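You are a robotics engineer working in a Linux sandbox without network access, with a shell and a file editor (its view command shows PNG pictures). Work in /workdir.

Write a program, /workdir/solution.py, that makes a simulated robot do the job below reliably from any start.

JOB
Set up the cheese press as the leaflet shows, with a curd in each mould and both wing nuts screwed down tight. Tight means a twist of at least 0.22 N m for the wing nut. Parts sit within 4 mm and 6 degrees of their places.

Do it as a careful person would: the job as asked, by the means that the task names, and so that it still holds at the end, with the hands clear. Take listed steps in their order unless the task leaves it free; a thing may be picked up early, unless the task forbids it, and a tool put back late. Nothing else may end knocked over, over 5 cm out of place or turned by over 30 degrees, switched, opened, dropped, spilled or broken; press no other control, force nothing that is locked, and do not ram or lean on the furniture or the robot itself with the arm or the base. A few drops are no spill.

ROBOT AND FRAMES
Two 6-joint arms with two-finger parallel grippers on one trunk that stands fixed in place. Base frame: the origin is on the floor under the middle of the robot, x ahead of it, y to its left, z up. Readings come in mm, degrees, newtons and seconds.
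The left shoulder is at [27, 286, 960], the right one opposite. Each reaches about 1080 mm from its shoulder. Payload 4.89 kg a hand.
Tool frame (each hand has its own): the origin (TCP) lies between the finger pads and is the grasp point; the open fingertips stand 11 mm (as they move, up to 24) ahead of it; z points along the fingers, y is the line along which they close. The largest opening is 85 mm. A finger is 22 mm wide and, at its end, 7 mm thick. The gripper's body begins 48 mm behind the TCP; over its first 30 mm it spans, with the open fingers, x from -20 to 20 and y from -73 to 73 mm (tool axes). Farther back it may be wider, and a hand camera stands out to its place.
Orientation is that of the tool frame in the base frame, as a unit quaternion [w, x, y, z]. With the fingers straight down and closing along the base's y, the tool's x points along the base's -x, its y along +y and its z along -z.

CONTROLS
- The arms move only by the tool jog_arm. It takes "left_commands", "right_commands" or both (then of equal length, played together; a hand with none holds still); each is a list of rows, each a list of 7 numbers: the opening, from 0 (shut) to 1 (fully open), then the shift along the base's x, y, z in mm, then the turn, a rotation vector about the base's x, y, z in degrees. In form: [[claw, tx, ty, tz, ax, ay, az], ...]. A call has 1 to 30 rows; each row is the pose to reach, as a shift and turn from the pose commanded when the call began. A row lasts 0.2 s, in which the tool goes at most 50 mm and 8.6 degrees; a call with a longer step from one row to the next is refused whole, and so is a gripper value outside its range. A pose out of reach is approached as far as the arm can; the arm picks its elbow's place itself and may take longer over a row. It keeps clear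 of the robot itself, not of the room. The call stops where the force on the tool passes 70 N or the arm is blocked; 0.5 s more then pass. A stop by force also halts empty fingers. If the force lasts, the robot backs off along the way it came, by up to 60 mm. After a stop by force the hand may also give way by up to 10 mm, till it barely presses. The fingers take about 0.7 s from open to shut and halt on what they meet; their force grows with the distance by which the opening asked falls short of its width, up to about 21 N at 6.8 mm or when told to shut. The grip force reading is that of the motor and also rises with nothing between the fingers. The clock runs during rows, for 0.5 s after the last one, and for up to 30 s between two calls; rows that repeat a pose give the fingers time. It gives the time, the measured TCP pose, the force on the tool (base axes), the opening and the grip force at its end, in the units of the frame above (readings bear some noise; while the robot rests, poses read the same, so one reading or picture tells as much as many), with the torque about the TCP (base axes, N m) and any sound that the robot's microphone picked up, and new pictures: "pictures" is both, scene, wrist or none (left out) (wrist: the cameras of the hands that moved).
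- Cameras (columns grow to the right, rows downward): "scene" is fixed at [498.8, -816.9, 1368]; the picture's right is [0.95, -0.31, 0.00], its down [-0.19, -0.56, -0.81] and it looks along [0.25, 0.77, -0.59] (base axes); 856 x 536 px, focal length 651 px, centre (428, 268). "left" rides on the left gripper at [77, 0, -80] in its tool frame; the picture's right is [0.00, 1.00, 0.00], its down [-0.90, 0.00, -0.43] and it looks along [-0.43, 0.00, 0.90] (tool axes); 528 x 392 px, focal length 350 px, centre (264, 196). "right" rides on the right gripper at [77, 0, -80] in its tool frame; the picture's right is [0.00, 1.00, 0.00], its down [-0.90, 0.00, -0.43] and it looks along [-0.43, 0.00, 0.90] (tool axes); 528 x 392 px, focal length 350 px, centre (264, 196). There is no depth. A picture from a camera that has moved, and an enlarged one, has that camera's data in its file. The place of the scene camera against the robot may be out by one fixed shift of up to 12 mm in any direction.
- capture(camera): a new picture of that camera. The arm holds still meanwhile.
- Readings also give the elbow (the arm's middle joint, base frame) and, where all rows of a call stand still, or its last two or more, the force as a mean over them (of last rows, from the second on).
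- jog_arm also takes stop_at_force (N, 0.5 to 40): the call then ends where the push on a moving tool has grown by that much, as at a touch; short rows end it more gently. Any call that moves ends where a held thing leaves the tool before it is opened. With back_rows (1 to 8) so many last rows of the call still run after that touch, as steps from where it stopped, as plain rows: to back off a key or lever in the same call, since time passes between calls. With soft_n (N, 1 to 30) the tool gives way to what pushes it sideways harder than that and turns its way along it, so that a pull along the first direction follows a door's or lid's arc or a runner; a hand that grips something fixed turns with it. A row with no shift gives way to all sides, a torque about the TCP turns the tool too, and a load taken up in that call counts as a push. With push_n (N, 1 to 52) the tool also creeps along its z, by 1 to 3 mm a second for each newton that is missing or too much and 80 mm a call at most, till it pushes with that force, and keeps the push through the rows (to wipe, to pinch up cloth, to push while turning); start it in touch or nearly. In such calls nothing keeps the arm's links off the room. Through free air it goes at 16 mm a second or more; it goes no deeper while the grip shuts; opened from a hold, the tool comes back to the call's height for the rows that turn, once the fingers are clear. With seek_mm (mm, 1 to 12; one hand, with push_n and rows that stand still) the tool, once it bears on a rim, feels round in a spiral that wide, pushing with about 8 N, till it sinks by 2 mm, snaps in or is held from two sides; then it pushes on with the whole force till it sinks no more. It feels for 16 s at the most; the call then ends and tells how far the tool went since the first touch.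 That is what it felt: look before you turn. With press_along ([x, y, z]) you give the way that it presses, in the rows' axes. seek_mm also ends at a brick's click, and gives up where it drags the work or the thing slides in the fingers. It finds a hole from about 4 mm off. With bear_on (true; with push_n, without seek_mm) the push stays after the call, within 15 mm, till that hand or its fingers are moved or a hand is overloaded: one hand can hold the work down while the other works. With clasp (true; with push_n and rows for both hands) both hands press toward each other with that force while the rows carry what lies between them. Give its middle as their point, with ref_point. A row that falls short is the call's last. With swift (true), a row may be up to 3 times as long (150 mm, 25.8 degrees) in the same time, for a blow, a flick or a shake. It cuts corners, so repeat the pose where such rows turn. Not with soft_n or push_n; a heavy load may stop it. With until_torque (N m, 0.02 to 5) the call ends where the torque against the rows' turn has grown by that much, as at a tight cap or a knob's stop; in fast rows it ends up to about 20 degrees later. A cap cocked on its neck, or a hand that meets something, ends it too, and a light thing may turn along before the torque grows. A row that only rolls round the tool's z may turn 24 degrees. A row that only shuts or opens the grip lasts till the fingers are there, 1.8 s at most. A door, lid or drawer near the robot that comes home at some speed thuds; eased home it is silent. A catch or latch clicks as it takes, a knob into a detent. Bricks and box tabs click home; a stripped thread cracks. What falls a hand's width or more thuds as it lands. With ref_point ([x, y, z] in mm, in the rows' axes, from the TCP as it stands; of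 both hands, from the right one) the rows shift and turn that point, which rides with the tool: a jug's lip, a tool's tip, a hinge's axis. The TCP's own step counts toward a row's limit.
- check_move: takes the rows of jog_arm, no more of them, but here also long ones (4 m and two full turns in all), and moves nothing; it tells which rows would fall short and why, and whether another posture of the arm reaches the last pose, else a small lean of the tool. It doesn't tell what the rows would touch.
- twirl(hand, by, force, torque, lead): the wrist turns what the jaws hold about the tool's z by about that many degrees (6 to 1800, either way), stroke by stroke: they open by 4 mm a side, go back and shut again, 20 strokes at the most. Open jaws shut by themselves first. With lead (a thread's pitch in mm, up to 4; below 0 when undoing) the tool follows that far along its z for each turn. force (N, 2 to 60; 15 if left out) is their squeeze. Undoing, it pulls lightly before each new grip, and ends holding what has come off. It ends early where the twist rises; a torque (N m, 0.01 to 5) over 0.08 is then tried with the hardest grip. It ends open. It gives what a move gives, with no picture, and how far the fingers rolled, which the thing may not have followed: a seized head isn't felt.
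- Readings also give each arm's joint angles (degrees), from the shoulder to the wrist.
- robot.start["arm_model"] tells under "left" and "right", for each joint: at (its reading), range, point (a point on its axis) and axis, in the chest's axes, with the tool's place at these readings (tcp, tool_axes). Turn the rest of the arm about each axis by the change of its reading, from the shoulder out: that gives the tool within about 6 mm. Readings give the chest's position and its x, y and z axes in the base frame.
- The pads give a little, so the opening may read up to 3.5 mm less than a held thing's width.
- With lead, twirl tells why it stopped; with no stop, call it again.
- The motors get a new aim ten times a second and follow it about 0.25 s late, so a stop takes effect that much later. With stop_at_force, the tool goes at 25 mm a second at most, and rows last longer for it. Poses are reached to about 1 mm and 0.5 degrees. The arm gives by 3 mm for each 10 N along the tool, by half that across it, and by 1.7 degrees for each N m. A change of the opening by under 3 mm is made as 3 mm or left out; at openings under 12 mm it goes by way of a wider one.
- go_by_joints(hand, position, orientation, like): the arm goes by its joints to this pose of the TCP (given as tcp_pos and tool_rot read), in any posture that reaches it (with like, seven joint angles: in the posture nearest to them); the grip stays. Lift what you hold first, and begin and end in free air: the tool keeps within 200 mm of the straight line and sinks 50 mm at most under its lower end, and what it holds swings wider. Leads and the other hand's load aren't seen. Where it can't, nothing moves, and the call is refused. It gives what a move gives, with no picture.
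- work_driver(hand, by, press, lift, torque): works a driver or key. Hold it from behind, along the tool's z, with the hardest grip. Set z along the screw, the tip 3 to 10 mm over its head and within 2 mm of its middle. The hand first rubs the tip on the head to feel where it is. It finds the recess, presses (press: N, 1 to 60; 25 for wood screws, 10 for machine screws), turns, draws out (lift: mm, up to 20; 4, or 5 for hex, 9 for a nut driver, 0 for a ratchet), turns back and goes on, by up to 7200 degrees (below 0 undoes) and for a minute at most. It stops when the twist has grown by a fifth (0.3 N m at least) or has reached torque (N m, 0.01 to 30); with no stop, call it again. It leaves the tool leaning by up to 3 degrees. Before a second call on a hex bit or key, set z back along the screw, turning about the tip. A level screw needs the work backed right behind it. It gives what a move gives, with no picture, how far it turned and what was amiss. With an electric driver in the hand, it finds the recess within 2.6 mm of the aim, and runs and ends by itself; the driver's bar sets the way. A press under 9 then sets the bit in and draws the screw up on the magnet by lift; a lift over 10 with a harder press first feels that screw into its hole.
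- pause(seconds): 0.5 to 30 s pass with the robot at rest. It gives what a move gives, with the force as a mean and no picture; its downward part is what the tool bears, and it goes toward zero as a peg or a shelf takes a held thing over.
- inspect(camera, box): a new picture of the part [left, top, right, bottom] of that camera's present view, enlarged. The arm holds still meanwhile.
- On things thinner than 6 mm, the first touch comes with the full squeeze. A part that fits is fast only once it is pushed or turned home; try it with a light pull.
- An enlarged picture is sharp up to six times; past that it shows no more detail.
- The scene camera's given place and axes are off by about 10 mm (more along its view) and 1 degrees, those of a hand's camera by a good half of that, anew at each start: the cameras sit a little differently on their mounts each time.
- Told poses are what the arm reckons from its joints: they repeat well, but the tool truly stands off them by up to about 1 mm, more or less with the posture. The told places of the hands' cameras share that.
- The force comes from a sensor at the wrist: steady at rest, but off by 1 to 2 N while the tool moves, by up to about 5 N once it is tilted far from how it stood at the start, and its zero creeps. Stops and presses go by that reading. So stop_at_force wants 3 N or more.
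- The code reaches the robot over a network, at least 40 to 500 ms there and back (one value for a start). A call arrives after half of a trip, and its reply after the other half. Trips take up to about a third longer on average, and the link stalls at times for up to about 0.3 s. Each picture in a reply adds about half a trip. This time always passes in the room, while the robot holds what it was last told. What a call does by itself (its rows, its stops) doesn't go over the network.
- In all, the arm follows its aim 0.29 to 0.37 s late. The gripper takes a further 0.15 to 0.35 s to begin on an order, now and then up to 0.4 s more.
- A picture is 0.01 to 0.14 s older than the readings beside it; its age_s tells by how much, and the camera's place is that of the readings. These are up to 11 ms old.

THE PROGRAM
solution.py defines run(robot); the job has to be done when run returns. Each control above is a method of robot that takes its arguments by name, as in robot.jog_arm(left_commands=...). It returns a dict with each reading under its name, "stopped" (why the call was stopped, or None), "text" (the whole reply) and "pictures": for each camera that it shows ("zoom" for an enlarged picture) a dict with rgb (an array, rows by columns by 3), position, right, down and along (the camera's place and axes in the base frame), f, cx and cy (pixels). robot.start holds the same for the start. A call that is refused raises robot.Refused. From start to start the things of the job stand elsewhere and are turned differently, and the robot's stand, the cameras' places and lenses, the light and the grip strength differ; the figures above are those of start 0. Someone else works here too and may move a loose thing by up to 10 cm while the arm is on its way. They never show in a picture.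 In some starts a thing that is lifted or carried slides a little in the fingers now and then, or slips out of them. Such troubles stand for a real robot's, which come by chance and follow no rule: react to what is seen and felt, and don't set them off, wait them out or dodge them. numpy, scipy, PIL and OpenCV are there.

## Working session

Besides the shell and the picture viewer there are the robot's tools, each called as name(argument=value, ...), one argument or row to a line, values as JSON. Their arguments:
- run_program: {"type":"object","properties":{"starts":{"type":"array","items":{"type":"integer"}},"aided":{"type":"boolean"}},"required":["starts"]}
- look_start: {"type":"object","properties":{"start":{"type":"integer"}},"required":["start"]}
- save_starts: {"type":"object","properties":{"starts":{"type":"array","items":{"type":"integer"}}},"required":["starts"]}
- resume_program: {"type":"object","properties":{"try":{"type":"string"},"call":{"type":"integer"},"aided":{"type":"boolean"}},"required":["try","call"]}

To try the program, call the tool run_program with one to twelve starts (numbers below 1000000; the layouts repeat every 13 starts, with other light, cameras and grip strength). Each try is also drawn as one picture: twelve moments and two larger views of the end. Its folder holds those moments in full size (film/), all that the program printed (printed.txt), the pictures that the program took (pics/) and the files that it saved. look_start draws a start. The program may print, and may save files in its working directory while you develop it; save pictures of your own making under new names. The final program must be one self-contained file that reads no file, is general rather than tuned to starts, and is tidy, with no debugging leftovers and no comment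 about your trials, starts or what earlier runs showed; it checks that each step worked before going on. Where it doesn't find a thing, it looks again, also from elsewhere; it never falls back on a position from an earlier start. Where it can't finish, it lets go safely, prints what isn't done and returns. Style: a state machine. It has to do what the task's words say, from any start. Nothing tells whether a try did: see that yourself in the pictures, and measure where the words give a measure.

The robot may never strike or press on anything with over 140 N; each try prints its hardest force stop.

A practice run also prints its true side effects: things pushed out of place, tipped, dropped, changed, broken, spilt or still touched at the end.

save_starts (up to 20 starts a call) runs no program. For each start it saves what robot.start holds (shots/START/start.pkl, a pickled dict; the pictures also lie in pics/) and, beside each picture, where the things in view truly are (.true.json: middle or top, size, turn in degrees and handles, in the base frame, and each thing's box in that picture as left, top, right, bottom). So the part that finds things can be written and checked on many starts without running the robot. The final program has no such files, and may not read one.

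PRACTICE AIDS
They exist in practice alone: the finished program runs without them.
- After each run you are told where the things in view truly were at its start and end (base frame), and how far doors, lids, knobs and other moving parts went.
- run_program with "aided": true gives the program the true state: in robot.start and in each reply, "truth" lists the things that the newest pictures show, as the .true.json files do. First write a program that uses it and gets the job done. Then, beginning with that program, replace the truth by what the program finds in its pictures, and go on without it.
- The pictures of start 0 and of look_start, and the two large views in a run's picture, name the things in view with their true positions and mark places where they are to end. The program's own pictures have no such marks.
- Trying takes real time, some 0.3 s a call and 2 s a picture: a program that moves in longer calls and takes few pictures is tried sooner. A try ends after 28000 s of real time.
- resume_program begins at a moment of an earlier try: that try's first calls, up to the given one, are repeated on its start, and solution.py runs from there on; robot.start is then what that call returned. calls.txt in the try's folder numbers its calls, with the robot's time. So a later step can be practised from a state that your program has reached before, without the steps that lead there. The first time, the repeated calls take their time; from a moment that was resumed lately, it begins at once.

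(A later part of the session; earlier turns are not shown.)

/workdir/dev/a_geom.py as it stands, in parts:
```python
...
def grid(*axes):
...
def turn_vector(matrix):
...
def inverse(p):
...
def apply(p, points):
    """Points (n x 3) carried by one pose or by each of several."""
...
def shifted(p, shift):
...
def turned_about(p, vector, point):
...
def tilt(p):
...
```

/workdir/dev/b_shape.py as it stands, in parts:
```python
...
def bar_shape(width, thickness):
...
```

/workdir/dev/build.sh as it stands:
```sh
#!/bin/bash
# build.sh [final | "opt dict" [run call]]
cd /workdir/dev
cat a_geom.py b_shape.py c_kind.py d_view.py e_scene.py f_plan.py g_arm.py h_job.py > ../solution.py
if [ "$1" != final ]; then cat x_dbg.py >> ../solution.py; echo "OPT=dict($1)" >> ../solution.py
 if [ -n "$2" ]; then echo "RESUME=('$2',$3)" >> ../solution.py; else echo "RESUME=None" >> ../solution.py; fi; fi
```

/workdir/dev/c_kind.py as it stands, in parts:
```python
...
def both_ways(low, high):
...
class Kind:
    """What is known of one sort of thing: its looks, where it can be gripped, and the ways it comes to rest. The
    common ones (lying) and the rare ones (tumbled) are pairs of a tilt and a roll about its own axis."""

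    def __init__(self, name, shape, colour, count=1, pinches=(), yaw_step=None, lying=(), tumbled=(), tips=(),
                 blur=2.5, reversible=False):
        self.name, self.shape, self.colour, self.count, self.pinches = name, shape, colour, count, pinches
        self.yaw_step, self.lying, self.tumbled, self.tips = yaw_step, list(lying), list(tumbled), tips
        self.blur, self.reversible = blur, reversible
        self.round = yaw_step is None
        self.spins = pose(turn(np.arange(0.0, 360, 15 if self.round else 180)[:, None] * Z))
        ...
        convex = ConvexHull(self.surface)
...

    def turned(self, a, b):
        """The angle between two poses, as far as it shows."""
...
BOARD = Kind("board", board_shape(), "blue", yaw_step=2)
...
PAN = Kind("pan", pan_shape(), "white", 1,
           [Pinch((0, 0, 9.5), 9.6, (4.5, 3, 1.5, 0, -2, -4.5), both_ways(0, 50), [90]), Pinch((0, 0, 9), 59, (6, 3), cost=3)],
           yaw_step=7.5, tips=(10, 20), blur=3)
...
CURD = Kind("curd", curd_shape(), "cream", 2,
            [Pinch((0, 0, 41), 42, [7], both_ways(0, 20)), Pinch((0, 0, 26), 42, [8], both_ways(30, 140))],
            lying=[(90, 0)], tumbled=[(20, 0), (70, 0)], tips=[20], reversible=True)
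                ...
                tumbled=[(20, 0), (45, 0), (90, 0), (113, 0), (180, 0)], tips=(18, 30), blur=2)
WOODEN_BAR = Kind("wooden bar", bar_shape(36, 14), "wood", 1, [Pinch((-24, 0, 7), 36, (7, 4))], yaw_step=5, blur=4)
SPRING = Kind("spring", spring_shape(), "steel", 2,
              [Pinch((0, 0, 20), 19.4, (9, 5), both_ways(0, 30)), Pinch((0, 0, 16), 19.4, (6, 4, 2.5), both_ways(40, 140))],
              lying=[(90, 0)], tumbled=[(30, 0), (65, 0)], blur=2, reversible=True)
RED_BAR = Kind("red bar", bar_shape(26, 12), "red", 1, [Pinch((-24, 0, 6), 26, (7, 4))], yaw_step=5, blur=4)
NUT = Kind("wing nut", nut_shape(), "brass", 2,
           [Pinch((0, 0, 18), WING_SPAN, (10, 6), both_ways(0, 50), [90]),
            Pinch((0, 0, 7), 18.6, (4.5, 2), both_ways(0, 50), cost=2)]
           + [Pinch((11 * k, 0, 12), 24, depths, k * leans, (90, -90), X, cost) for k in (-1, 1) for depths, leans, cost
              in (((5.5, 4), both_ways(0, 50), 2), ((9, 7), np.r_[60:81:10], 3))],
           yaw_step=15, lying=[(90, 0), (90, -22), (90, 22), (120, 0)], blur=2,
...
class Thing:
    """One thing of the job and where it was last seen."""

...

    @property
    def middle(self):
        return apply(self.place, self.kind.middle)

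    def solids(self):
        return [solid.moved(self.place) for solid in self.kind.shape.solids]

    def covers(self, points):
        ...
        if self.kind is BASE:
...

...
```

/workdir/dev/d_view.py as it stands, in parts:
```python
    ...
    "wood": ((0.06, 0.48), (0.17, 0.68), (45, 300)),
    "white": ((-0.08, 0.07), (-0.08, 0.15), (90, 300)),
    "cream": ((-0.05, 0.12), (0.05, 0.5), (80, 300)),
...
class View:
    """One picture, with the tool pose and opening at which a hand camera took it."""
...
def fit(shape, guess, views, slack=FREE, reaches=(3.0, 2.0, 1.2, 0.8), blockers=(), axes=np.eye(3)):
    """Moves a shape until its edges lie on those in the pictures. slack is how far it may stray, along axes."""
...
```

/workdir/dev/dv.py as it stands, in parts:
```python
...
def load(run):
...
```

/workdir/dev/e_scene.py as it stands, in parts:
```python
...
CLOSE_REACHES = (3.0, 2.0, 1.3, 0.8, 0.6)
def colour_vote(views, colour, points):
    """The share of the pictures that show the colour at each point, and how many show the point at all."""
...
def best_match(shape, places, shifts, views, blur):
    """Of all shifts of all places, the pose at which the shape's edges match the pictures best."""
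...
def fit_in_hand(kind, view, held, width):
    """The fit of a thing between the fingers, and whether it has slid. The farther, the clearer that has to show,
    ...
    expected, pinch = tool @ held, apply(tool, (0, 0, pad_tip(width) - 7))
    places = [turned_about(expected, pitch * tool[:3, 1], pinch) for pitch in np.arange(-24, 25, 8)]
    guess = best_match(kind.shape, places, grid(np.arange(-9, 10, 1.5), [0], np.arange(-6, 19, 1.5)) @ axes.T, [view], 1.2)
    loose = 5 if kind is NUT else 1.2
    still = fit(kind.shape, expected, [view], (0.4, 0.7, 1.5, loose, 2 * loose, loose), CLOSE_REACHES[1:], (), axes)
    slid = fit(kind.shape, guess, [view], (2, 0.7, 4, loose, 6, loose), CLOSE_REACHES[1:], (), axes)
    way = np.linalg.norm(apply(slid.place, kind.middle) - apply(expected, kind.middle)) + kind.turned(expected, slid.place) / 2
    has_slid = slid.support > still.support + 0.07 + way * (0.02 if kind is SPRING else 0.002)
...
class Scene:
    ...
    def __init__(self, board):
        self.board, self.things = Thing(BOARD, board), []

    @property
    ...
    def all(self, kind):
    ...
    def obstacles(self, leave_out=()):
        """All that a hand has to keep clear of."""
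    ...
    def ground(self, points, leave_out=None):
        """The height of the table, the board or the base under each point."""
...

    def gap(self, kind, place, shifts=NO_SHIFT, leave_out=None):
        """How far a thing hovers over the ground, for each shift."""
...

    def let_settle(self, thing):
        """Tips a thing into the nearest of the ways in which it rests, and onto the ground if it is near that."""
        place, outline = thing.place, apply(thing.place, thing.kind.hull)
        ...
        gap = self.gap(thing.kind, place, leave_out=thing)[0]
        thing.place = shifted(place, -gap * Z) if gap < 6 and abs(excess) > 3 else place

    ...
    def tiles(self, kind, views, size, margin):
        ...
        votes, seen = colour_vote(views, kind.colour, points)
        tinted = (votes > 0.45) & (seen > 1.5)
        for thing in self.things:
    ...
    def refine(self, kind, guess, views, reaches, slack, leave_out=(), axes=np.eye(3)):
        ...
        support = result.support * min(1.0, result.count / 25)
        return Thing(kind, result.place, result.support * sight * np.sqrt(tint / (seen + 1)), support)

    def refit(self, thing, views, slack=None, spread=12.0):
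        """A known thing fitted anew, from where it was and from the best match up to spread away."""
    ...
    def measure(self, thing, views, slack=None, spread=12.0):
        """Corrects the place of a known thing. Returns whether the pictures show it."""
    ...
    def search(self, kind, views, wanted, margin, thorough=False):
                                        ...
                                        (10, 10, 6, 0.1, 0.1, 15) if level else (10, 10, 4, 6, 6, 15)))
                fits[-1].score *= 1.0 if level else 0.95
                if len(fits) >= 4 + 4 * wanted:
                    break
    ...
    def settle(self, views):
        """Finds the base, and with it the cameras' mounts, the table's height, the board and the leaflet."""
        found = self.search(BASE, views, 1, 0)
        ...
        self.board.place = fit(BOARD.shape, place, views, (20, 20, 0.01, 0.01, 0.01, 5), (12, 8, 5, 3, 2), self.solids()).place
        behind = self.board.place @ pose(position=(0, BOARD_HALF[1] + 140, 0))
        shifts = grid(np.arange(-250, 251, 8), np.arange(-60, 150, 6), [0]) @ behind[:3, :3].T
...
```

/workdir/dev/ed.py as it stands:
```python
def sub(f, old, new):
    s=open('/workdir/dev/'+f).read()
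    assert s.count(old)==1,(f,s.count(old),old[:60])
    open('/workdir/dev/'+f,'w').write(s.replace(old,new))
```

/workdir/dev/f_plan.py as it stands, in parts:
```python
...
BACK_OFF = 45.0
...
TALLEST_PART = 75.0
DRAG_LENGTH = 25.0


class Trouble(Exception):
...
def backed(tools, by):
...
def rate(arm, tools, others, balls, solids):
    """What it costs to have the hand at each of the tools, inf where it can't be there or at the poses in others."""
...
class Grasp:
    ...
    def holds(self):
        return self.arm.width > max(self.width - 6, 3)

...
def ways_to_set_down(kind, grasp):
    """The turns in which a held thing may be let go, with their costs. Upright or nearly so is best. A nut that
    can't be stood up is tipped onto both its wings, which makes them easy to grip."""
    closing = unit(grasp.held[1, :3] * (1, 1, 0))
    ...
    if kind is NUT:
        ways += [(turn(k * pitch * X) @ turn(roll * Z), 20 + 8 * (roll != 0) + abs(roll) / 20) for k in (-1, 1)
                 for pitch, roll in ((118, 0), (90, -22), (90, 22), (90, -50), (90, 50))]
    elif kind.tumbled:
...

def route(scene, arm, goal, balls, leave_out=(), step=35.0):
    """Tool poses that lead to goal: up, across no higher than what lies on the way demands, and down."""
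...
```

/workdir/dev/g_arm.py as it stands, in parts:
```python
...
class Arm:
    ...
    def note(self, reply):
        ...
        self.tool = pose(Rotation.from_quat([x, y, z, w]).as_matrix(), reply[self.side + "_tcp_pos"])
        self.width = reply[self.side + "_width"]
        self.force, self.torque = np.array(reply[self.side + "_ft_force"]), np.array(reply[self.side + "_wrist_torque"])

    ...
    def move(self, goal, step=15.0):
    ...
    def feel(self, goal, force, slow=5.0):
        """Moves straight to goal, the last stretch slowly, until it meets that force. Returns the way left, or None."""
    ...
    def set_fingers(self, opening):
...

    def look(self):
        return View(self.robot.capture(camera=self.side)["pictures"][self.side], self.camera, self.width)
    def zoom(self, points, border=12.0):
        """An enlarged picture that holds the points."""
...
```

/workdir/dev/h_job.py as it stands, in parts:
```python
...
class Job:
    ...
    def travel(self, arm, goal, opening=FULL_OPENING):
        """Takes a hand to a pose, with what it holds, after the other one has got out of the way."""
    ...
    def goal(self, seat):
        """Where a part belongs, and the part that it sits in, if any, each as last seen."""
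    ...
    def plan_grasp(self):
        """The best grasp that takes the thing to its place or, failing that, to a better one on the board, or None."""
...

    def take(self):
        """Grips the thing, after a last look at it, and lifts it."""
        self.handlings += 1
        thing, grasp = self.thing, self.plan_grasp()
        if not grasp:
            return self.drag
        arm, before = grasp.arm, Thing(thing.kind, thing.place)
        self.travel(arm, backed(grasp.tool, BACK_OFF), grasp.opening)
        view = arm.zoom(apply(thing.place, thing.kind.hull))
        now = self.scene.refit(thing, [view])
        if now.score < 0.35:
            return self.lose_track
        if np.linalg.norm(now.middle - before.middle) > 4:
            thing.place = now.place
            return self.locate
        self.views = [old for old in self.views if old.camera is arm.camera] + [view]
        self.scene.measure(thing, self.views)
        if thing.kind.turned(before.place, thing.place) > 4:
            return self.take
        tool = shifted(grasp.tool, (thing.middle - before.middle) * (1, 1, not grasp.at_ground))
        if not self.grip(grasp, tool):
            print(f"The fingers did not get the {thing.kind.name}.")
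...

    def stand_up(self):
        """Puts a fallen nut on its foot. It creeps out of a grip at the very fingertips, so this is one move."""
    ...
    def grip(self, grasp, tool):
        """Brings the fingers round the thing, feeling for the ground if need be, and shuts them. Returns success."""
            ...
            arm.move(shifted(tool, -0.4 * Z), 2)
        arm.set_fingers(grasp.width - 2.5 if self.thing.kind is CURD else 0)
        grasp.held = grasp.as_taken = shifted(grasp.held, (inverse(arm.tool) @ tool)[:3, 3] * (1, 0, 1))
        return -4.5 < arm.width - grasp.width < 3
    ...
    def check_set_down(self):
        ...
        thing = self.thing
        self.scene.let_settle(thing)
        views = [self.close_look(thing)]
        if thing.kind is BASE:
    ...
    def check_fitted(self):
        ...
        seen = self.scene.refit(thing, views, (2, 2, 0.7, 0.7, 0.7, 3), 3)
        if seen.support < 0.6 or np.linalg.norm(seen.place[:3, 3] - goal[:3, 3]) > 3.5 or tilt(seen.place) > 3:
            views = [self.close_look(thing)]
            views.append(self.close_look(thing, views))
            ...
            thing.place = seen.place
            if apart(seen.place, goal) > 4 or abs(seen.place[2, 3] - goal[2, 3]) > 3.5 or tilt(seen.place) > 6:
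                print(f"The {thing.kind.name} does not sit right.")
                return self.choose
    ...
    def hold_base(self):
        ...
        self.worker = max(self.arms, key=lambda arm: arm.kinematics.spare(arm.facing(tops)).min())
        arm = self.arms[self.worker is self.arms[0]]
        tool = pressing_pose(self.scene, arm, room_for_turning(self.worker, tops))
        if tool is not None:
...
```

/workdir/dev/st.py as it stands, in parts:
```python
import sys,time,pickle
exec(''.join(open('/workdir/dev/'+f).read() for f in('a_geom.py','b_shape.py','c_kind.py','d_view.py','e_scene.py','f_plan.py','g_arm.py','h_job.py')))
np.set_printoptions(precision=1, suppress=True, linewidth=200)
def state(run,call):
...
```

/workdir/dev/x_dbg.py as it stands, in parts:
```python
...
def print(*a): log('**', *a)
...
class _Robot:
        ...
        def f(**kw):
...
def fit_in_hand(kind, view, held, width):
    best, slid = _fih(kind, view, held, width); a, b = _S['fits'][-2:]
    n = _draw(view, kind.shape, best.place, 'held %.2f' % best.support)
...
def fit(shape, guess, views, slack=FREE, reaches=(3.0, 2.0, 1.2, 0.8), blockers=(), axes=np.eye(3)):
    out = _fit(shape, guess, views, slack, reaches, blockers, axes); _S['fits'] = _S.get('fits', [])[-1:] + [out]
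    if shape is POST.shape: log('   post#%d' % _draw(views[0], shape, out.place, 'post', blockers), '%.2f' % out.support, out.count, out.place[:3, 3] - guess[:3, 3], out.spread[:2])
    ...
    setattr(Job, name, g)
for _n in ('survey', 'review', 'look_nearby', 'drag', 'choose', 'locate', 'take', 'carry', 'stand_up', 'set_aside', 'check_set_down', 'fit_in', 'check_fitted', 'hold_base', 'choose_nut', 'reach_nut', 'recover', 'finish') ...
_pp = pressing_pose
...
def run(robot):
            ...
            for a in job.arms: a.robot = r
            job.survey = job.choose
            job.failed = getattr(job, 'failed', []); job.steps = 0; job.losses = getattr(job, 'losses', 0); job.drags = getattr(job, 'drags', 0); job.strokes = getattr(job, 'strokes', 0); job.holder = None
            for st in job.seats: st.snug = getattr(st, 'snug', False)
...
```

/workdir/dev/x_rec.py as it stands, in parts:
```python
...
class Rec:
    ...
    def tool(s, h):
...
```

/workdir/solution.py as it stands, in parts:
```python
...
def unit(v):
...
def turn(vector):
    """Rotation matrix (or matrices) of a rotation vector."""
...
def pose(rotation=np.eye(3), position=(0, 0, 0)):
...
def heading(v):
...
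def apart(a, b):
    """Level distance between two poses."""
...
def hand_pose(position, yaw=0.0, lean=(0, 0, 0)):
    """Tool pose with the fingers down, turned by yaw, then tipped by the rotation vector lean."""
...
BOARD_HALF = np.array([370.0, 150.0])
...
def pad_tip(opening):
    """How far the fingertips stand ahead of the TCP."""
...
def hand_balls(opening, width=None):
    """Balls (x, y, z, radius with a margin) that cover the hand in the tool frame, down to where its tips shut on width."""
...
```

View /tmp/m.png

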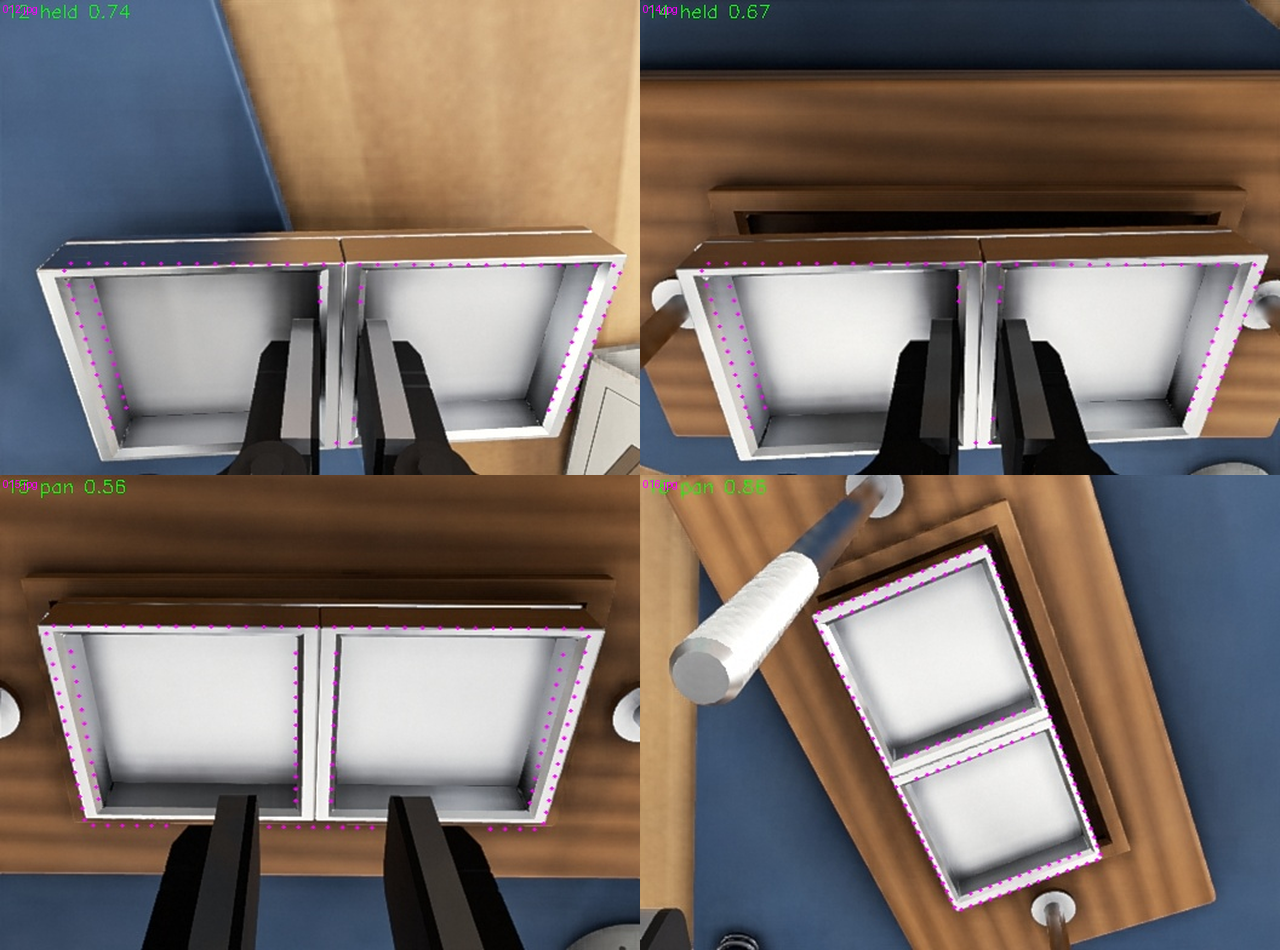

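```bash
cd /workdir/dev; mkdir -p bak24; cp [a-hx]_*.py bak24/; cat > /tmp/e.py <<'E'
import sys; sys.path.insert(0,'/workdir/dev')
from ed import sub
# colours
sub('d_view.py','''    "white": (''','''    "pale wood": ((-0.08, 0.23), (0.14, 0.5), (90, 300)),
    "white": (''')
sub('c_kind.py','bar_shape(36, 14), "wood"','bar_shape(36, 14), "pale wood"')
# pan roll
sub('e_scene.py','''    places = [turned_about(expected, pitch * tool[:3, 1], pinch) for pitch in np.arange(-24, 25, 8)]
    guess = best_match(kind.shape, places, grid(np.arange(-9, 10, 1.5), [0], np.arange(-6, 19, 1.5)) @ axes.T, [view], 1.2)
    loose = 5 if kind is NUT else 1.2
    still = fit(kind.shape, expected, [view], (0.4, 0.7, 1.5, loose, 2 * loose, loose), CLOSE_REACHES[1:], (), axes)
    slid = fit(kind.shape, guess, [view], (2, 0.7, 4, loose, 6, loose), CLOSE_REACHES[1:], (), axes)
''','''    shifts, loose, fits = grid(np.arange(-9, 10, 1.5), [0], np.arange(-6, 19, 1.5)) @ axes.T, 5 if kind is NUT else 1.2, []
    for roll in (0, -3, 3, -6, 6) if kind is PAN else (0,):
        places = [turned_about(expected, axes @ (roll, pitch, 0), pinch) for pitch in np.arange(-24, 25, 8)]
        guess = best_match(kind.shape, places, shifts, [view], 1.2)
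        fits.append(fit(kind.shape, guess, [view], (2, 0.7, 4, loose, 6, loose), CLOSE_REACHES[1:], (), axes))
    slid = max(fits, key=lambda result: result.support)
    still = fit(kind.shape, expected, [view], (0.4, 0.7, 1.5, loose, 2 * loose, loose), CLOSE_REACHES[1:], (), axes)
''')
sub('x_dbg.py',"a, b = _S['fits'][-2:]","a = _S['fits'][-1]; b = max(_S['fits'][-6 if kind is PAN else -2:-1], key=lambda f: f.support)")
sub('x_dbg.py',"_S.get('fits', [])[-1:] + [out]","_S.get('fits', [])[-5:] + [out]")
E
python3 /tmp/e.py; cat ../runs/024_start15/calls.txt | sed -n '72,90p' | cut -c1-120; cat ../runs/024_start15/pics/087_zoom.json
```

```text
72 185.6 s capture
73 186.2 s inspect
74 187.8 s jog_arm
75 190.4 s jog_arm
76 192.0 s jog_arm
77 194.0 s jog_arm
78 194.2 s inspect
79 197.1 s jog_arm
80 197.4 s inspect
81 202.0 s jog_arm
82 202.4 s inspect
83 206.0 s jog_arm
84 206.3 s inspect
85 211.2 s jog_arm
86 211.7 s inspect
87 215.7 s jog_arm
88 217.8 s jog_arm
89 220.0 s jog_arm
90 220.3 s inspect
{"position": [963.6, 402.2, 873.2], "right": [0.9694, -0.2384, 0.0592], "down": [-0.2377, -0.8491, 0.4718], "along": [-0.0622, -0.4714, -0.8797], "f": 350.5, "cx": 264.0, "cy": 196.0, "age_s": 0.017}
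```

```bash
cd /workdir; cat > /tmp/a.py <<'E'
exec(open('/workdir/dev/pv.py').read())
run='024_start15'; j=state(run,53)
for n in (87,92):
    d=json.load(open('/workdir/runs/%s/pics/%03d_zoom.json'%(run,n))); d['rgb']=np.array(Image.open('/workdir/runs/%s/pics/%03d_zoom.png'%(run,n)).convert('RGB'))
    v=View(d,j.arms[0].camera,10.3)
    held=inverse(PAN.pinches[0].tools[np.argmin(np.abs(PAN.pinches[0].tools[:,2,2]+1)+PAN.pinches[0].costs)])
    for dz in (0,3,6):
        h=shifted(held,dz*Z)
        t0=time.time(); f,s=fit_in_hand(PAN,v,h,9.6); hh=inverse(v.tool)@f.place
        print(n,dz,s,'%.2f'%f.support,hh[:3,3]-held[:3,3],turn_vector(hh[:3,:3]@held[:3,:3].T),apply(f.place,PAN.middle),tilt(f.place),'%.1f s'%(time.time()-t0))
E
OMP_NUM_THREADS=1 python3 /tmp/a.py
```

```text
87 0 True 0.91 [ 1. -1.  3.] [ 3.5  2.  -0.2] [949.5 322.  772.8] 0.7756816116132527 0.1 s
87 3 True 0.91 [ 1. -1.  3.] [ 3.4  2.  -0.2] [949.4 322.  772.8] 0.7514122314942888 0.1 s
87 6 True 0.91 [ 1.  -1.1  3. ] [ 3.4  2.  -0.3] [949.4 322.1 772.8] 0.7198257842444659 0.1 s
92 0 True 0.88 [ 1.  -0.9  3. ] [ 3.3  2.1 -0.2] [755.3  33.4 794.4] 3.4094331144950503 0.1 s
92 3 True 0.88 [ 1.  -0.9  3. ] [ 3.3  2.1 -0.3] [755.3  33.4 794.4] 3.3510995634320073 0.1 s
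92 6 True 0.87 [ 1. -1.  3.] [ 3.2  2.1 -0.3] [755.4  33.4 794.4] 3.3069071797212595 0.1 s
```

```bash
cd /workdir; python3 dev/ng.py 024 | cut -c1-420
```

```text
024_start14 276:f2 l20 c3.5 r28->23.5 | 293:f2 l19 c3.5 r28->23.5 | 310:fw l40 c4.0 r64->42.0 | 342:fw l25 c3.1 r64->42.0
024_start15 365:f2 l20 c3.6 r28->23.6 | 388:f2 l20 c3.5 r28->23.6 | 405:fw l25 c2.7 r64->42.0 | 466:f2 l20 c3.5 r28->23.6 | 483:fw l25 c3.0 r64->42.0 | 528:f2 l20 c3.5 r28->23.6 | 552:fw l25 c2.7 r63->42.0
024_start16 341:f2 l1 c2.0 r2->23.5 | 386:f2 l19 c3.6 r28->23.5 | 409:f2 l19 c3.5 r28->23.5 | 426:fw l25 c4.2 r63->42.1 | 483:f2 l10 c5.4 r30->23.5 | 533:fw l25 c3.5 r63->42.1
024_start17 485:f4 l11 c2.7 r8->24.0 | 503:f2 l20 c3.7 r28->23.7 | 520:f2 l20 c3.6 r28->23.7
024_start18 320:f2 l19 c3.5 r28->23.8 | 344:f2 l19 c3.4 r28->23.8 | 368:f2 l19 c3.5 r28->23.8 | 418:f2 l19 c3.5 r28->23.8 | 441:f2 l19 c3.5 r28->23.8 | 465:f2 l20 c3.4 r28->23.8 | 489:f2 l19 c3.4 r28->23.8 | 539:f2 l19 c3.5 r28->23.8
024_start19 308:f2 l20 c3.5 r28->23.4 | 332:f2 l19 c3.6 r28->23.4 | 355:f3 l8 c4.8 r10->23.4 | 400:f2 l11 c2.8 r8->23.4 | 438:f2 l19 c3.7 r28->23.4 | 487:f2 l20 c3.6 r28->23.4 | 510:f2 l18 c3.5 r28->23.4 | 533:f2 l18 c3.6 r28->23.4 | 556:f2 l20 c3.6 r28->23.4 | 599:f2 l19 c3.6 r28->23.4
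024_start20 413:f2 l19 c3.6 r28->23.7 | 430:f2 l19 c3.6 r28->23.7 | 453:f2 l19 c3.6 r28->23.7 | 470:fw l25 c2.9 r64->41.9 | 501:fw l25 c2.9 r64->41.9
024_start21 
024_start22 301:f2 l0 c2.0 r2->23.5 | 325:f2 l2 c2.1 r2->13.6 | 346:f4 l0 c2.0 r2->23.5 | 389:f2 l1 c2.0 r2->23.5 | 406:f2 l1 c2.1 r2->23.5 | 423:f2 l1 c2.1 r2->23.5 | 440:f2 l0 c2.0 r2->23.5 | 457:f2 l1 c2.0 r2->17.2 | 477:f4 l1 c2.0 r2->23.5 | 541:f2 l19 c3.7 r28->23.5 | 558:fw l25 c2.7 r63->42.0
024_start23 263:f4 l1 c2.0 r2->23.7 | 299:f2 l20 c3.6 r28->23.7 | 322:f2 l20 c3.6 r28->23.9 | 345:fw l25 c2.8 r63->42.1
024_start24 245:f2 l19 c3.6 r28->23.5 | 262:f2 l10 c2.7 r8->23.5 | 297:fw l25 c2.8 r63->42.0
024_start25 303:f4 l0 c3.5 r2->24.0 | 321:f2 l20 c3.6 r28->24.0 | 338:f2 l20 c3.8 r28->24.0 | 355:fw l25 c3.2 r64->42.0 | 399:fw l25 c3.5 r63->42.0
```

```bash
cd /workdir/dev; cat > /tmp/e.py <<'E'
import sys; sys.path.insert(0,'/workdir/dev')
from ed import sub
# nut pinches
sub('c_kind.py','''in (((5.5, 4), both_ways(0, 50), 2), ((9, 7), np.r_[60:81:10], 3))],''','''in (((5.5, 4), np.zeros(1), 2), ((5.5, 4), both_ways(10, 50), 4), ((9, 7), np.r_[60:81:10], 5))],''')
sub('f_plan.py','''    """The turns in which a held thing may be let go, with their costs. Upright or nearly so is best. A nut that
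    can't be stood up is tipped onto both its wings, which makes them easy to grip."""''','''    """The turns in which a held thing may be let go, with their costs. Upright or nearly so is best."""''')
sub('f_plan.py','''        ways += [(turn(k * pitch * X) @ turn(roll * Z), 20 + 8 * (roll != 0) + abs(roll) / 20) for k in (-1, 1)
                 for pitch, roll in ((118, 0), (90, -22), (90, 22), (90, -50), (90, 50))]''','''        ways += [(turn(pitch * X) @ turn(roll * Z), 20 + abs(abs(roll) - 22) / 10) for pitch in (-90, 90)
                 for roll in (0, -22, 22, -50, 50)]''')
sub('f_plan.py','''def route(scene''','''def on_wing_tips(scene, nut):
    """The pose that a nut which lies on its hub takes when its wings are pressed to the ground."""
    axis = unit(nut.place[:3, 2] * (1, 1, 0))
    across = np.cross(Z, axis)
    pivot = apply(nut.place, (0, 0, 11.5)) + 6 * nut.place[2, 0] * np.sign(nut.place[:3, 0] @ across) * across
    pivot[2] = scene.ground(pivot)
    return turned_about(pose(np.array([across, Z, axis]).T, pivot + 9.3 * Z - 11.5 * axis), 30 * across, pivot)


def plan_tipping(scene, arm, nut):
    """Cost and tool pose for holding the wings of such a nut down, the fingers on both sides of its hub."""
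    tipped = on_wing_tips(scene, nut)
    axis, on_wings = unit(tipped[:3, 2] * (1, 1, 0)), apply(tipped, (0, 1.7, 18))
    side, lean = grid((-90, 90), np.arange(-10, 51, 10)).T
    tools = hand_pose(on_wings, heading(tipped[:3, 0]) + side, -lean[:, None] * tipped[:3, 0])
    tools = shifted(backed(tools, pad_tip(TIPPING_OPENING)), 11 * turn(-lean[:, None] * tipped[:3, 0]) @ axis)
    ways = [shifted(tools, 12 * Z - 4.5 * axis), shifted(tools, 50 * Z), backed(tools, BACK_OFF)]
    costs = rate(arm, tools, ways, hand_balls(TIPPING_OPENING), scene.obstacles([nut])) + np.abs(lean - 10) / 25
    if np.ptp(scene.ground(apply(tipped, grid((-25, 0, 25), [0], (6, 30))))) > 1:
        costs += np.inf
    return costs.min(), tools[np.argmin(costs)]


def route(scene''')
sub('f_plan.py','DRAG_LENGTH = 25.0\n','DRAG_LENGTH = 25.0\nTIPPING_OPENING = 24.0\n')
sub('f_plan.py','''        return self.arm.width > max(self.width - 6, 3)''','''        return self.arm.width > max(self.width - 6, 3) and self.arm.squeeze > 1.2''')
sub('g_arm.py','''        self.width = reply[self.side + "_width"]
''','''        self.width, self.squeeze = reply[self.side + "_width"], reply[self.side + "_finger_force"]
''')
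sub('h_job.py','''    def take(self):
        """Grips the thing, after a last look at it, and lifts it."""
        self.handlings += 1
        thing, grasp = self.thing, self.plan_grasp()
        if not grasp:
            return self.drag
        arm, before = grasp.arm, Thing(thing.kind, thing.place)
        self.travel(arm, backed(grasp.tool, BACK_OFF), grasp.opening)
        view = arm.zoom(apply(thing.place, thing.kind.hull))
        now = self.scene.refit(thing, [view])
        if now.score < 0.35:
            return self.lose_track
        if np.linalg.norm(now.middle - before.middle) > 4:
            thing.place = now.place
            return self.locate
        self.views = [old for old in self.views if old.camera is arm.camera] + [view]
        self.scene.measure(thing, self.views)
        if thing.kind.turned(before.place, thing.place) > 4:
            return self.take
        tool = shifted(grasp.tool, (thing.middle - before.middle) * (1, 1, not grasp.at_ground))
''','''    def worth_tipping(self):
        """Whether the thing is a nut on its hub that can be tipped onto its wings, and from there be stood up."""
        nut, place = self.thing, self.thing.place
        if nut.kind is not NUT or abs(tilt(place) - 90) > 18 or abs(place[2, 0]) > 0.5:
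            return False
        if all(np.isinf(plan_tipping(self.scene, arm, nut)[0]) for arm in self.arms):
            return False
        nut.place = on_wing_tips(self.scene, nut)
        grasp = self.plan_grasp()
        nut.place = place
        return bool(grasp and grasp.rights_it)

    def last_look(self, arm, tool, opening):
        """Brings the hand before the thing and measures it again. If it has moved, returns the state for that."""
        thing, before = self.thing, self.thing.place
        self.travel(arm, backed(tool, BACK_OFF), opening)
        view = arm.zoom(apply(thing.place, thing.kind.hull))
        now = self.scene.refit(thing, [view])
        if now.score < 0.35:
            return self.lose_track
        if np.linalg.norm(now.middle - thing.middle) > 4:
            thing.place = now.place
            return self.locate
        self.views = [old for old in self.views if old.camera is arm.camera] + [view]
        self.scene.measure(thing, self.views)
        return self.take if thing.kind.turned(before, thing.place) > 4 else None

    def take(self):
        """Grips the thing and lifts it."""
        self.handlings += 1
        thing, grasp = self.thing, self.plan_grasp()
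        if not (grasp and grasp.rights_it) and self.worth_tipping():
            return self.tip_over
        if not grasp:
            return self.drag
        arm, before = grasp.arm, thing.middle
        instead = self.last_look(arm, grasp.tool, grasp.opening)
        if instead:
            return instead
        tool = shifted(grasp.tool, (thing.middle - before) * (1, 1, not grasp.at_ground))
''')
sub('h_job.py','''    def stand_up(self):''','''    def tip_over(self):
        """Presses the wings of a lying nut to the ground. It stays so, and then their tips are easy to grip."""
        nut = self.thing
        plans = [(*plan_tipping(self.scene, arm, nut), arm) for arm in self.arms]
        _, tool, arm = min(plans, key=lambda plan: plan[0] + 1.5 * plan[2].parked)
        before = nut.middle
        instead = self.last_look(arm, tool, TIPPING_OPENING)
        if instead:
            return instead
        tool = shifted(tool, (nut.middle - before) * (1, 1, 0))
        start = shifted(tool, 6 * Z - 4.5 * unit(nut.place[:3, 2] * (1, 1, 0)))
        arm.move(shifted(start, 15 * Z))
        if arm.feel(start, 4, 10) is None and arm.feel(tool, 3, 8) is None:
            arm.feel(shifted(tool, -2.5 * Z), 3)
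        arm.move(shifted(arm.tool, 30 * Z), 6)
        nut.place = on_wing_tips(self.scene, nut)
        return self.look_nearby

    def stand_up(self):''')
sub('f_plan.py','''    @property
    def balls(self):''','''    @property
    def rights_it(self):
        """Whether the thing is let go on its foot."""
        return tilt(self.release @ self.held) < 45

    @property
    def balls(self):''')
# curd grip
sub('h_job.py','''        arm.set_fingers(grasp.width - 2.5 if self.thing.kind is CURD else 0)
''','''        if self.thing.kind is CURD:
            arm.grip_softly(grasp.width)
        else:
            arm.set_fingers(0)
''')
sub('g_arm.py','''    def look(self):''','''    def grip_softly(self, width):
        """Shuts the fingers on a soft thing, a little farther each time, until they just hold it."""
        for bite in (2.0, 2.7, 3.4):
            self.set_fingers(width + 5)
            self.set_fingers(width - bite)
            if self.squeeze > 2.3:
                break

    def look(self):''')
# fitted check
sub('h_job.py','''        if seen.support < 0.6 or np.linalg.norm(seen.place[:3, 3] - goal[:3, 3]) > 3.5 or tilt(seen.place) > 3:
''','''        astray = np.linalg.norm(seen.place[:3, 3] - goal[:3, 3]) > 3.5 or tilt(seen.place) > 3
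        if astray or seen.support < 0.65 or thing.kind is PAN:
''')
sub('h_job.py','''            if apart(seen.place, goal) > 4 or abs(seen.place[2, 3] - goal[2, 3]) > 3.5 or tilt(seen.place) > 6:
''','''            askew = tilt(seen.place) > (2.5 if thing.kind is PAN else 6)
            if askew or apart(seen.place, goal) > 4 or abs(seen.place[2, 3] - goal[2, 3]) > 3.5:
''')
# settle
sub('e_scene.py','''    def let_settle(self, thing):
        """Tips a thing into the nearest of the ways in which it rests, and onto the ground if it is near that."""''','''    def let_settle(self, thing, fall=0.0):
        """Tips a thing into the nearest of the ways in which it rests, and onto the ground if that is within fall."""''')
sub('e_scene.py','''if gap < 6 and abs(excess) > 3 else place''','''if fall and gap < fall else place''')
sub('h_job.py','''        self.scene.let_settle(thing)
        views''','''        self.scene.let_settle(thing, 6 if thing.kind.bar else 12)
        views''')
# table front, spring scale
sub('e_scene.py','''        self.board, self.things = Thing(BOARD, board), []
''','''        self.board, self.things, self.front = Thing(BOARD, board), [], -np.inf
''')
sub('e_scene.py','''    def gap(self''','''    def off_table(self, points):
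        return apply(inverse(self.board.place), points)[..., 1] < self.front + 12

    def gap(self''')
sub('e_scene.py','''(votes > 0.45) & (seen > 1.5)''','''(votes > 0.45) & (seen > 1.5) & ~self.off_table(points)''')
sub('e_scene.py','''                fits[-1].score *= 1.0 if level else 0.95
''','''                fits[-1].score *= (1.0 if level else 0.95) * (0.65 if self.off_table(fits[-1].middle) else 1.0)
''')
sub('e_scene.py','''        return Thing(kind, result.place, result.support * sight * np.sqrt(tint / (seen + 1)), support)''','''        score = result.support * sight * np.sqrt(min(tint / (seen + 1) / kind.density, 1))
        return Thing(kind, result.place, score, support)''')
sub('c_kind.py','''                 blur=2.5, reversible=False):''','''                 blur=2.5, reversible=False, density=1.0):''')
sub('c_kind.py','''        self.blur, self.reversible = blur, reversible
''','''        self.blur, self.reversible, self.density = blur, reversible, density
''')
sub('c_kind.py','''blur=2, reversible=True)''','''blur=2, reversible=True, density=0.6)''')
sub('c_kind.py','''common ones (lying) and the rare ones (tumbled) are pairs of a tilt and a roll about its own axis."""''','''common ones (lying) and the rare ones (tumbled) are pairs of a tilt and a roll about its own axis. Density is the
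    share of its skin that shows its colour, where the ground shines through."""''')
sub('e_scene.py','''        behind = self.board''','''        xs, ys = np.arange(-300, 300, 10), -BOARD_HALF[1] - np.arange(10, 300, 5)
        wood = colour_vote(views, "wood", apply(self.board.place, grid(xs, ys, [0])))[0].reshape(len(xs), -1).mean(0)
        self.front = ys[np.argmax(np.cumsum(wood - 0.6))]
        behind = self.board''')
sub('e_scene.py','''the table's height, the board and the leaflet."""''','''the board, the table's top and edge, and the leaflet."""''')
sub('x_dbg.py',"'look_nearby', 'drag',","'look_nearby', 'drag', 'tip_over',")
sub('x_dbg.py',"            job.survey = job.choose\n","            job.survey = job.choose; job.scene.front = getattr(job.scene, 'front', -225)\n            for a in job.arms: a.squeeze = 0\n")
E
python3 /tmp/e.py; ./build.sh "bad=8,noscrew=1" 024_start18 $(ls ../runs/024_start18/st | sed 's/.pkl//' | sort -n | awk '$1<320' | tail -1); tail -2 ../solution.py; grep -E 'spring' ../runs/024_start1[47]/log.txt | grep -E 'fit#|search' | cut -c1-190 | head -40
```

```text
OPT=dict(bad=8,noscrew=1)
RESUME=('024_start18',316)
../runs/024_start14/log.txt:[34 52s]    search spring 2  3s [('0.74', [774.0, -292.0, 757.0], 0), ('0.73', [868.0, -442.0, 757.0], 0)]
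../runs/024_start14/log.txt:[221 483s]    fit#78 spring 0.66/0.76 moved [-0.   0.3 -0. ] 0.0 tilt 0.0 z 1.4 ERR [-0.4 -0.7  0.3] tilt 0
../runs/024_start14/log.txt:[224 493s]    fit#79 spring 0.75/0.82 moved [ 0.4 -0.5 -0. ] 0.0 tilt 0.0 z 1.4 ERR [-0.  -1.3  0.3] tilt 0
../runs/024_start14/log.txt:[224 493s]    fit#80 spring 0.74/0.82 moved [ 0.2 -0.8 -0.4] 0.0 tilt 0.0 z 1.1 ERR [-0.2 -1.5 -0.1] tilt 0
../runs/024_start14/log.txt:[237 521s]    fit#85 spring 0.85/0.88 moved [-0.8 -2.  -0.1] 0.0 tilt 0.0 z 132.3 ERR [-0.5 -0.9 -0.9] tilt 0
../runs/024_start14/log.txt:[239 526s]    fit#86 spring 0.72/0.81 moved [-0.1 -0.3 -0. ] 0.0 tilt 0.0 z 1.4 ERR [-0.3 -1.2  0.3] tilt 0
../runs/024_start14/log.txt:[241 529s]    fit#87 spring 0.72/0.81 moved [-0.   0.7  0. ] 0.0 tilt 0.0 z 1.4 ERR [-0.4 -0.6  0.3] tilt 0
../runs/024_start14/log.txt:[241 529s]    fit#88 spring 0.71/0.79 moved [ 0.   0.7 -0. ] 0.0 tilt 0.0 z 1.4 ERR [-0.3 -0.6  0.3] tilt 0
../runs/024_start14/log.txt:[254 554s]    fit#93 spring 0.78/0.88 moved [-0.6  0.4  0.1] 0.0 tilt 0.0 z 132.5 ERR [-0.  -1.6 -0.6] tilt 0
../runs/024_start17/log.txt:[34 49s]    search spring 2  5s [('0.65', [807.0, -248.0, 757.0], 0), ('0.49', [608.0, -330.0, 738.0], 87)]
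../runs/024_start17/log.txt:[204 430s]    fit#70 spring 0.66/0.72 moved [-0.9  0.5 -0. ] 0.0 tilt 0.0 z 0.8 ERR [ 0.4 -0.4 -0.2] tilt 0
../runs/024_start17/log.txt:[206 438s]    fit#71 spring 0.76/0.77 moved [ 0.2 -0.8  0. ] 0.0 tilt 0.0 z 0.8 ERR [ 0.6 -1.2 -0.2] tilt 0
../runs/024_start17/log.txt:[206 438s]    fit#72 spring 0.75/0.77 moved [ 0.1 -0.9 -0.1] 0.0 tilt 0.0 z 0.7 ERR [ 0.5 -1.2 -0.3] tilt 0
../runs/024_start17/log.txt:[219 465s]    fit#77 spring 0.54/0.76 moved [-0.2 -0.6  0. ] 0.1 tilt 0.1 z 132.3 ERR [ 0.3 -1.  -0.6] tilt 0
../runs/024_start17/log.txt:[223 474s]    fit#78 spring 0.20/0.32 moved [ 1.6  6.4 -0.2] 9.6 tilt 77.0 z -7.0 ERR [-146.4 -371.9 -151. ] tilt 0
../runs/024_start17/log.txt:[229 483s]    search spring 1 T 3s []
../runs/024_start17/log.txt:[261 540s]    search spring 1  2s [('0.46', [1021.0, -194.0, 739.0], 88)]
../runs/024_start17/log.txt:[265 562s]    fit#81 spring 0.47/0.59 moved [-0.7  0.2  1.2] 0.9 tilt 88.3 z -2.1 ERR [-1.1 -0.9 -0. ] tilt 90
../runs/024_start17/log.txt:[267 564s]    fit#82 spring 0.57/0.71 moved [0.6 0.2 0.8] 0.4 tilt 88.7 z -1.2 ERR [-0.6 -0.7  0.8] tilt 90
../runs/024_start17/log.txt:[267 564s]    fit#83 spring 0.50/0.61 moved [-0.   0.   1.2] 0.8 tilt 87.9 z -1.1 ERR [-1.1 -0.8  1.1] tilt 90
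../runs/024_start17/log.txt:[279 586s]    fit#86 spring 0.41/0.56 moved [ 0.4 -0.5  0. ] 2.5 tilt 87.6 z 10.4 ERR [ 2.  -0.5  0.7] tilt 90
../runs/024_start17/log.txt:[285 596s]    search spring 1 T 1s [('0.47', [616.0, -241.0, 744.0], 53)]
../runs/024_start17/log.txt:[289 604s]    fit#87 spring 0.02/0.11 moved [-0.9  0.  -0.3] 1.6 tilt 52.6 z -6.8 ERR [-145.8  112.8   -8.4] tilt 90
../runs/024_start17/log.txt:[295 614s]    search spring 1 T 3s []
../runs/024_start17/log.txt:[327 670s]    search spring 1  2s [('0.47', [608.0, 146.0, 738.0], 88)]
../runs/024_start17/log.txt:[332 698s]    fit#90 spring 0.21/0.30 moved [0.1 3.6 0. ] 0.7 tilt 87.6 z -4.4 ERR [-148.3  101.2 -151. ] tilt 0
../runs/024_start17/log.txt:[364 752s]    search spring 1  2s [('0.47', [576.0, 369.0, 740.0], 90)]
../runs/024_start17/log.txt:[368 773s]    fit#93 spring 0.11/0.14 moved [13.4  2.8 -0.1] 1.0 tilt 89.7 z -1.8 ERR [-166.5  323.6 -149. ] tilt 0
../runs/024_start17/log.txt:[374 782s]    search spring 1 T 3s [('0.45', [543.0, 201.0, 740.0], 92)]
../runs/024_start17/log.txt:[378 791s]    fit#94 spring 0.10/0.15 moved [-8.9 11.3  0.1] 0.8 tilt 92.7 z -1.5 ERR [-221.7  164.3 -149.4] tilt 0
../runs/024_start17/log.txt:[385 806s]    search spring 1 T 3s []
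../runs/024_start17/log.txt:[417 862s]    search spring 1  2s [('0.48', [608.0, -315.0, 739.0], 85)]
../runs/024_start17/log.txt:[422 886s]    fit#97 spring 0.20/0.31 moved [ 1.1 -1.5 -0.7] 4.5 tilt 80.6 z -6.2 ERR [-151.9   37.3  -14.1] tilt 90
../runs/024_start17/log.txt:[428 895s]    search spring 1 T 2s [('0.44', [761.0, -355.0, 752.0], 93)]
../runs/024_start17/log.txt:[432 903s]    fit#98 spring 0.47/0.59 moved [ 1.1  0.5 -0.4] 3.5 tilt 89.6 z 9.7 ERR [ 1.5 -0.3 -0.5] tilt 90
../runs/024_start17/log.txt:[434 908s]    fit#99 spring 0.64/0.71 moved [-0.6 -0.2  1. ] 0.4 tilt 89.5 z 10.7 ERR [ 0.9 -0.5  0.5] tilt 90
../runs/024_start17/log.txt:[434 908s]    fit#100 spring 0.50/0.62 moved [-0.2 -0.1  0.4] 2.5 tilt 87.3 z 9.5 ERR [ 1.3 -0.4 -0.1] tilt 90
../runs/024_start17/log.txt:[445 930s]    fit#103 spring 0.74/0.76 moved [ 0.1 -1.6 -0. ] 0.0 tilt 0.0 z 0.3 ERR [ 0.3 -2.  -0.6] tilt 0
../runs/024_start17/log.txt:[447 932s]    fit#104 spring 0.74/0.76 moved [-0.1  0.5 -0. ] 0.0 tilt 0.0 z 0.3 ERR [ 0.2 -1.6 -0.6] tilt 0
../runs/024_start17/log.txt:[450 941s]    fit#105 spring 0.71/0.73 moved [-0.2  1.  -0. ] 0.0 tilt 0.0 z 0.3 ERR [-0.1 -0.5 -0.7] tilt 0
```

```bash
cd /workdir/dev; python3 - <<'E'
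from ed import sub
sub('f_plan.py','''        return self.arm.width > max(self.width - 6, 3) and self.arm.squeeze > 1.2''','''        arm = self.arm
        return arm.width > max(self.width - 6, 3) and (arm.squeeze > 1.2 or arm.width > arm.asked + 0.6)''')
E
./build.sh "bad=12,noscrew=1" 024_start18 316
```

```text
(no output)
```

resume_program(
  try="024_start18",
  call=316,
  aided=true,
)

```text
start 18: the program ran to its end; ended at 1126 s after 172 calls; force stops 0; side effects: none; picture: runs/025_start18/film.png
truly, at the start (base frame, mm): cheese press base middle [731.0, -3.0, 839.0], turned -8.0 degrees; whey pan middle [927.0, 149.0, 750.0], turned -63.0 degrees; cheese mould middle [585.0, 177.0, 755.0], turned -89.0 degrees; fresh curd middle [720.0, 155.0, 766.0], turned -90.0 degrees; press follower middle [792.0, 169.0, 761.0], turned 159.0 degrees; press spring middle [735.0, -160.0, 757.0], turned -54.0 degrees; cheese mould middle [686.0, 305.0, 771.0], turned -177.0 degrees; fresh curd middle [720.0, 235.0, 766.0], turned -90.0 degrees; press follower middle [829.0, 404.0, 749.0], turned -143.0 degrees; press spring middle [672.0, -200.0, 757.0], turned -76.0 degrees; wooden press bar middle [815.0, -265.0, 758.0], turned -90.0 degrees; red top bar middle [895.0, -265.0, 757.0], turned -90.0 degrees; wing nut middle [955.0, -184.0, 740.0], turned -176.0 degrees; wing nut middle [743.0, -226.0, 751.0], turned -49.0 degrees; blue work board middle [795.0, -10.0, 740.0], turned -90.0 degrees
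truly, at the end (base frame, mm): cheese press base middle [711.0, -8.0, 839.0], turned -92.0 degrees; whey pan middle [710.0, -7.0, 778.0], turned -92.0 degrees; cheese mould middle [711.0, 26.0, 803.0], turned 1.0 degrees; press follower middle [709.0, -38.0, 841.0], turned -85.0 degrees; press spring middle [714.0, 81.0, 889.0], turned -83.0 degrees; cheese mould middle [708.0, -38.0, 803.0], turned -150.0 degrees; press follower middle [711.0, 25.0, 841.0], turned 155.0 degrees; wooden press bar middle [711.0, -7.0, 867.0], turned 88.0 degrees; red top bar middle [711.0, -8.0, 910.0], turned 87.0 degrees; wing nut middle [715.0, 82.0, 935.0], turned 178.0 degrees; wing nut middle [707.0, -98.0, 935.0], turned 14.0 degrees
placed 13 tight 0 troubles 2 reviews 2 losses 1 drags 1 failed 0 handlings 24 real 466
```

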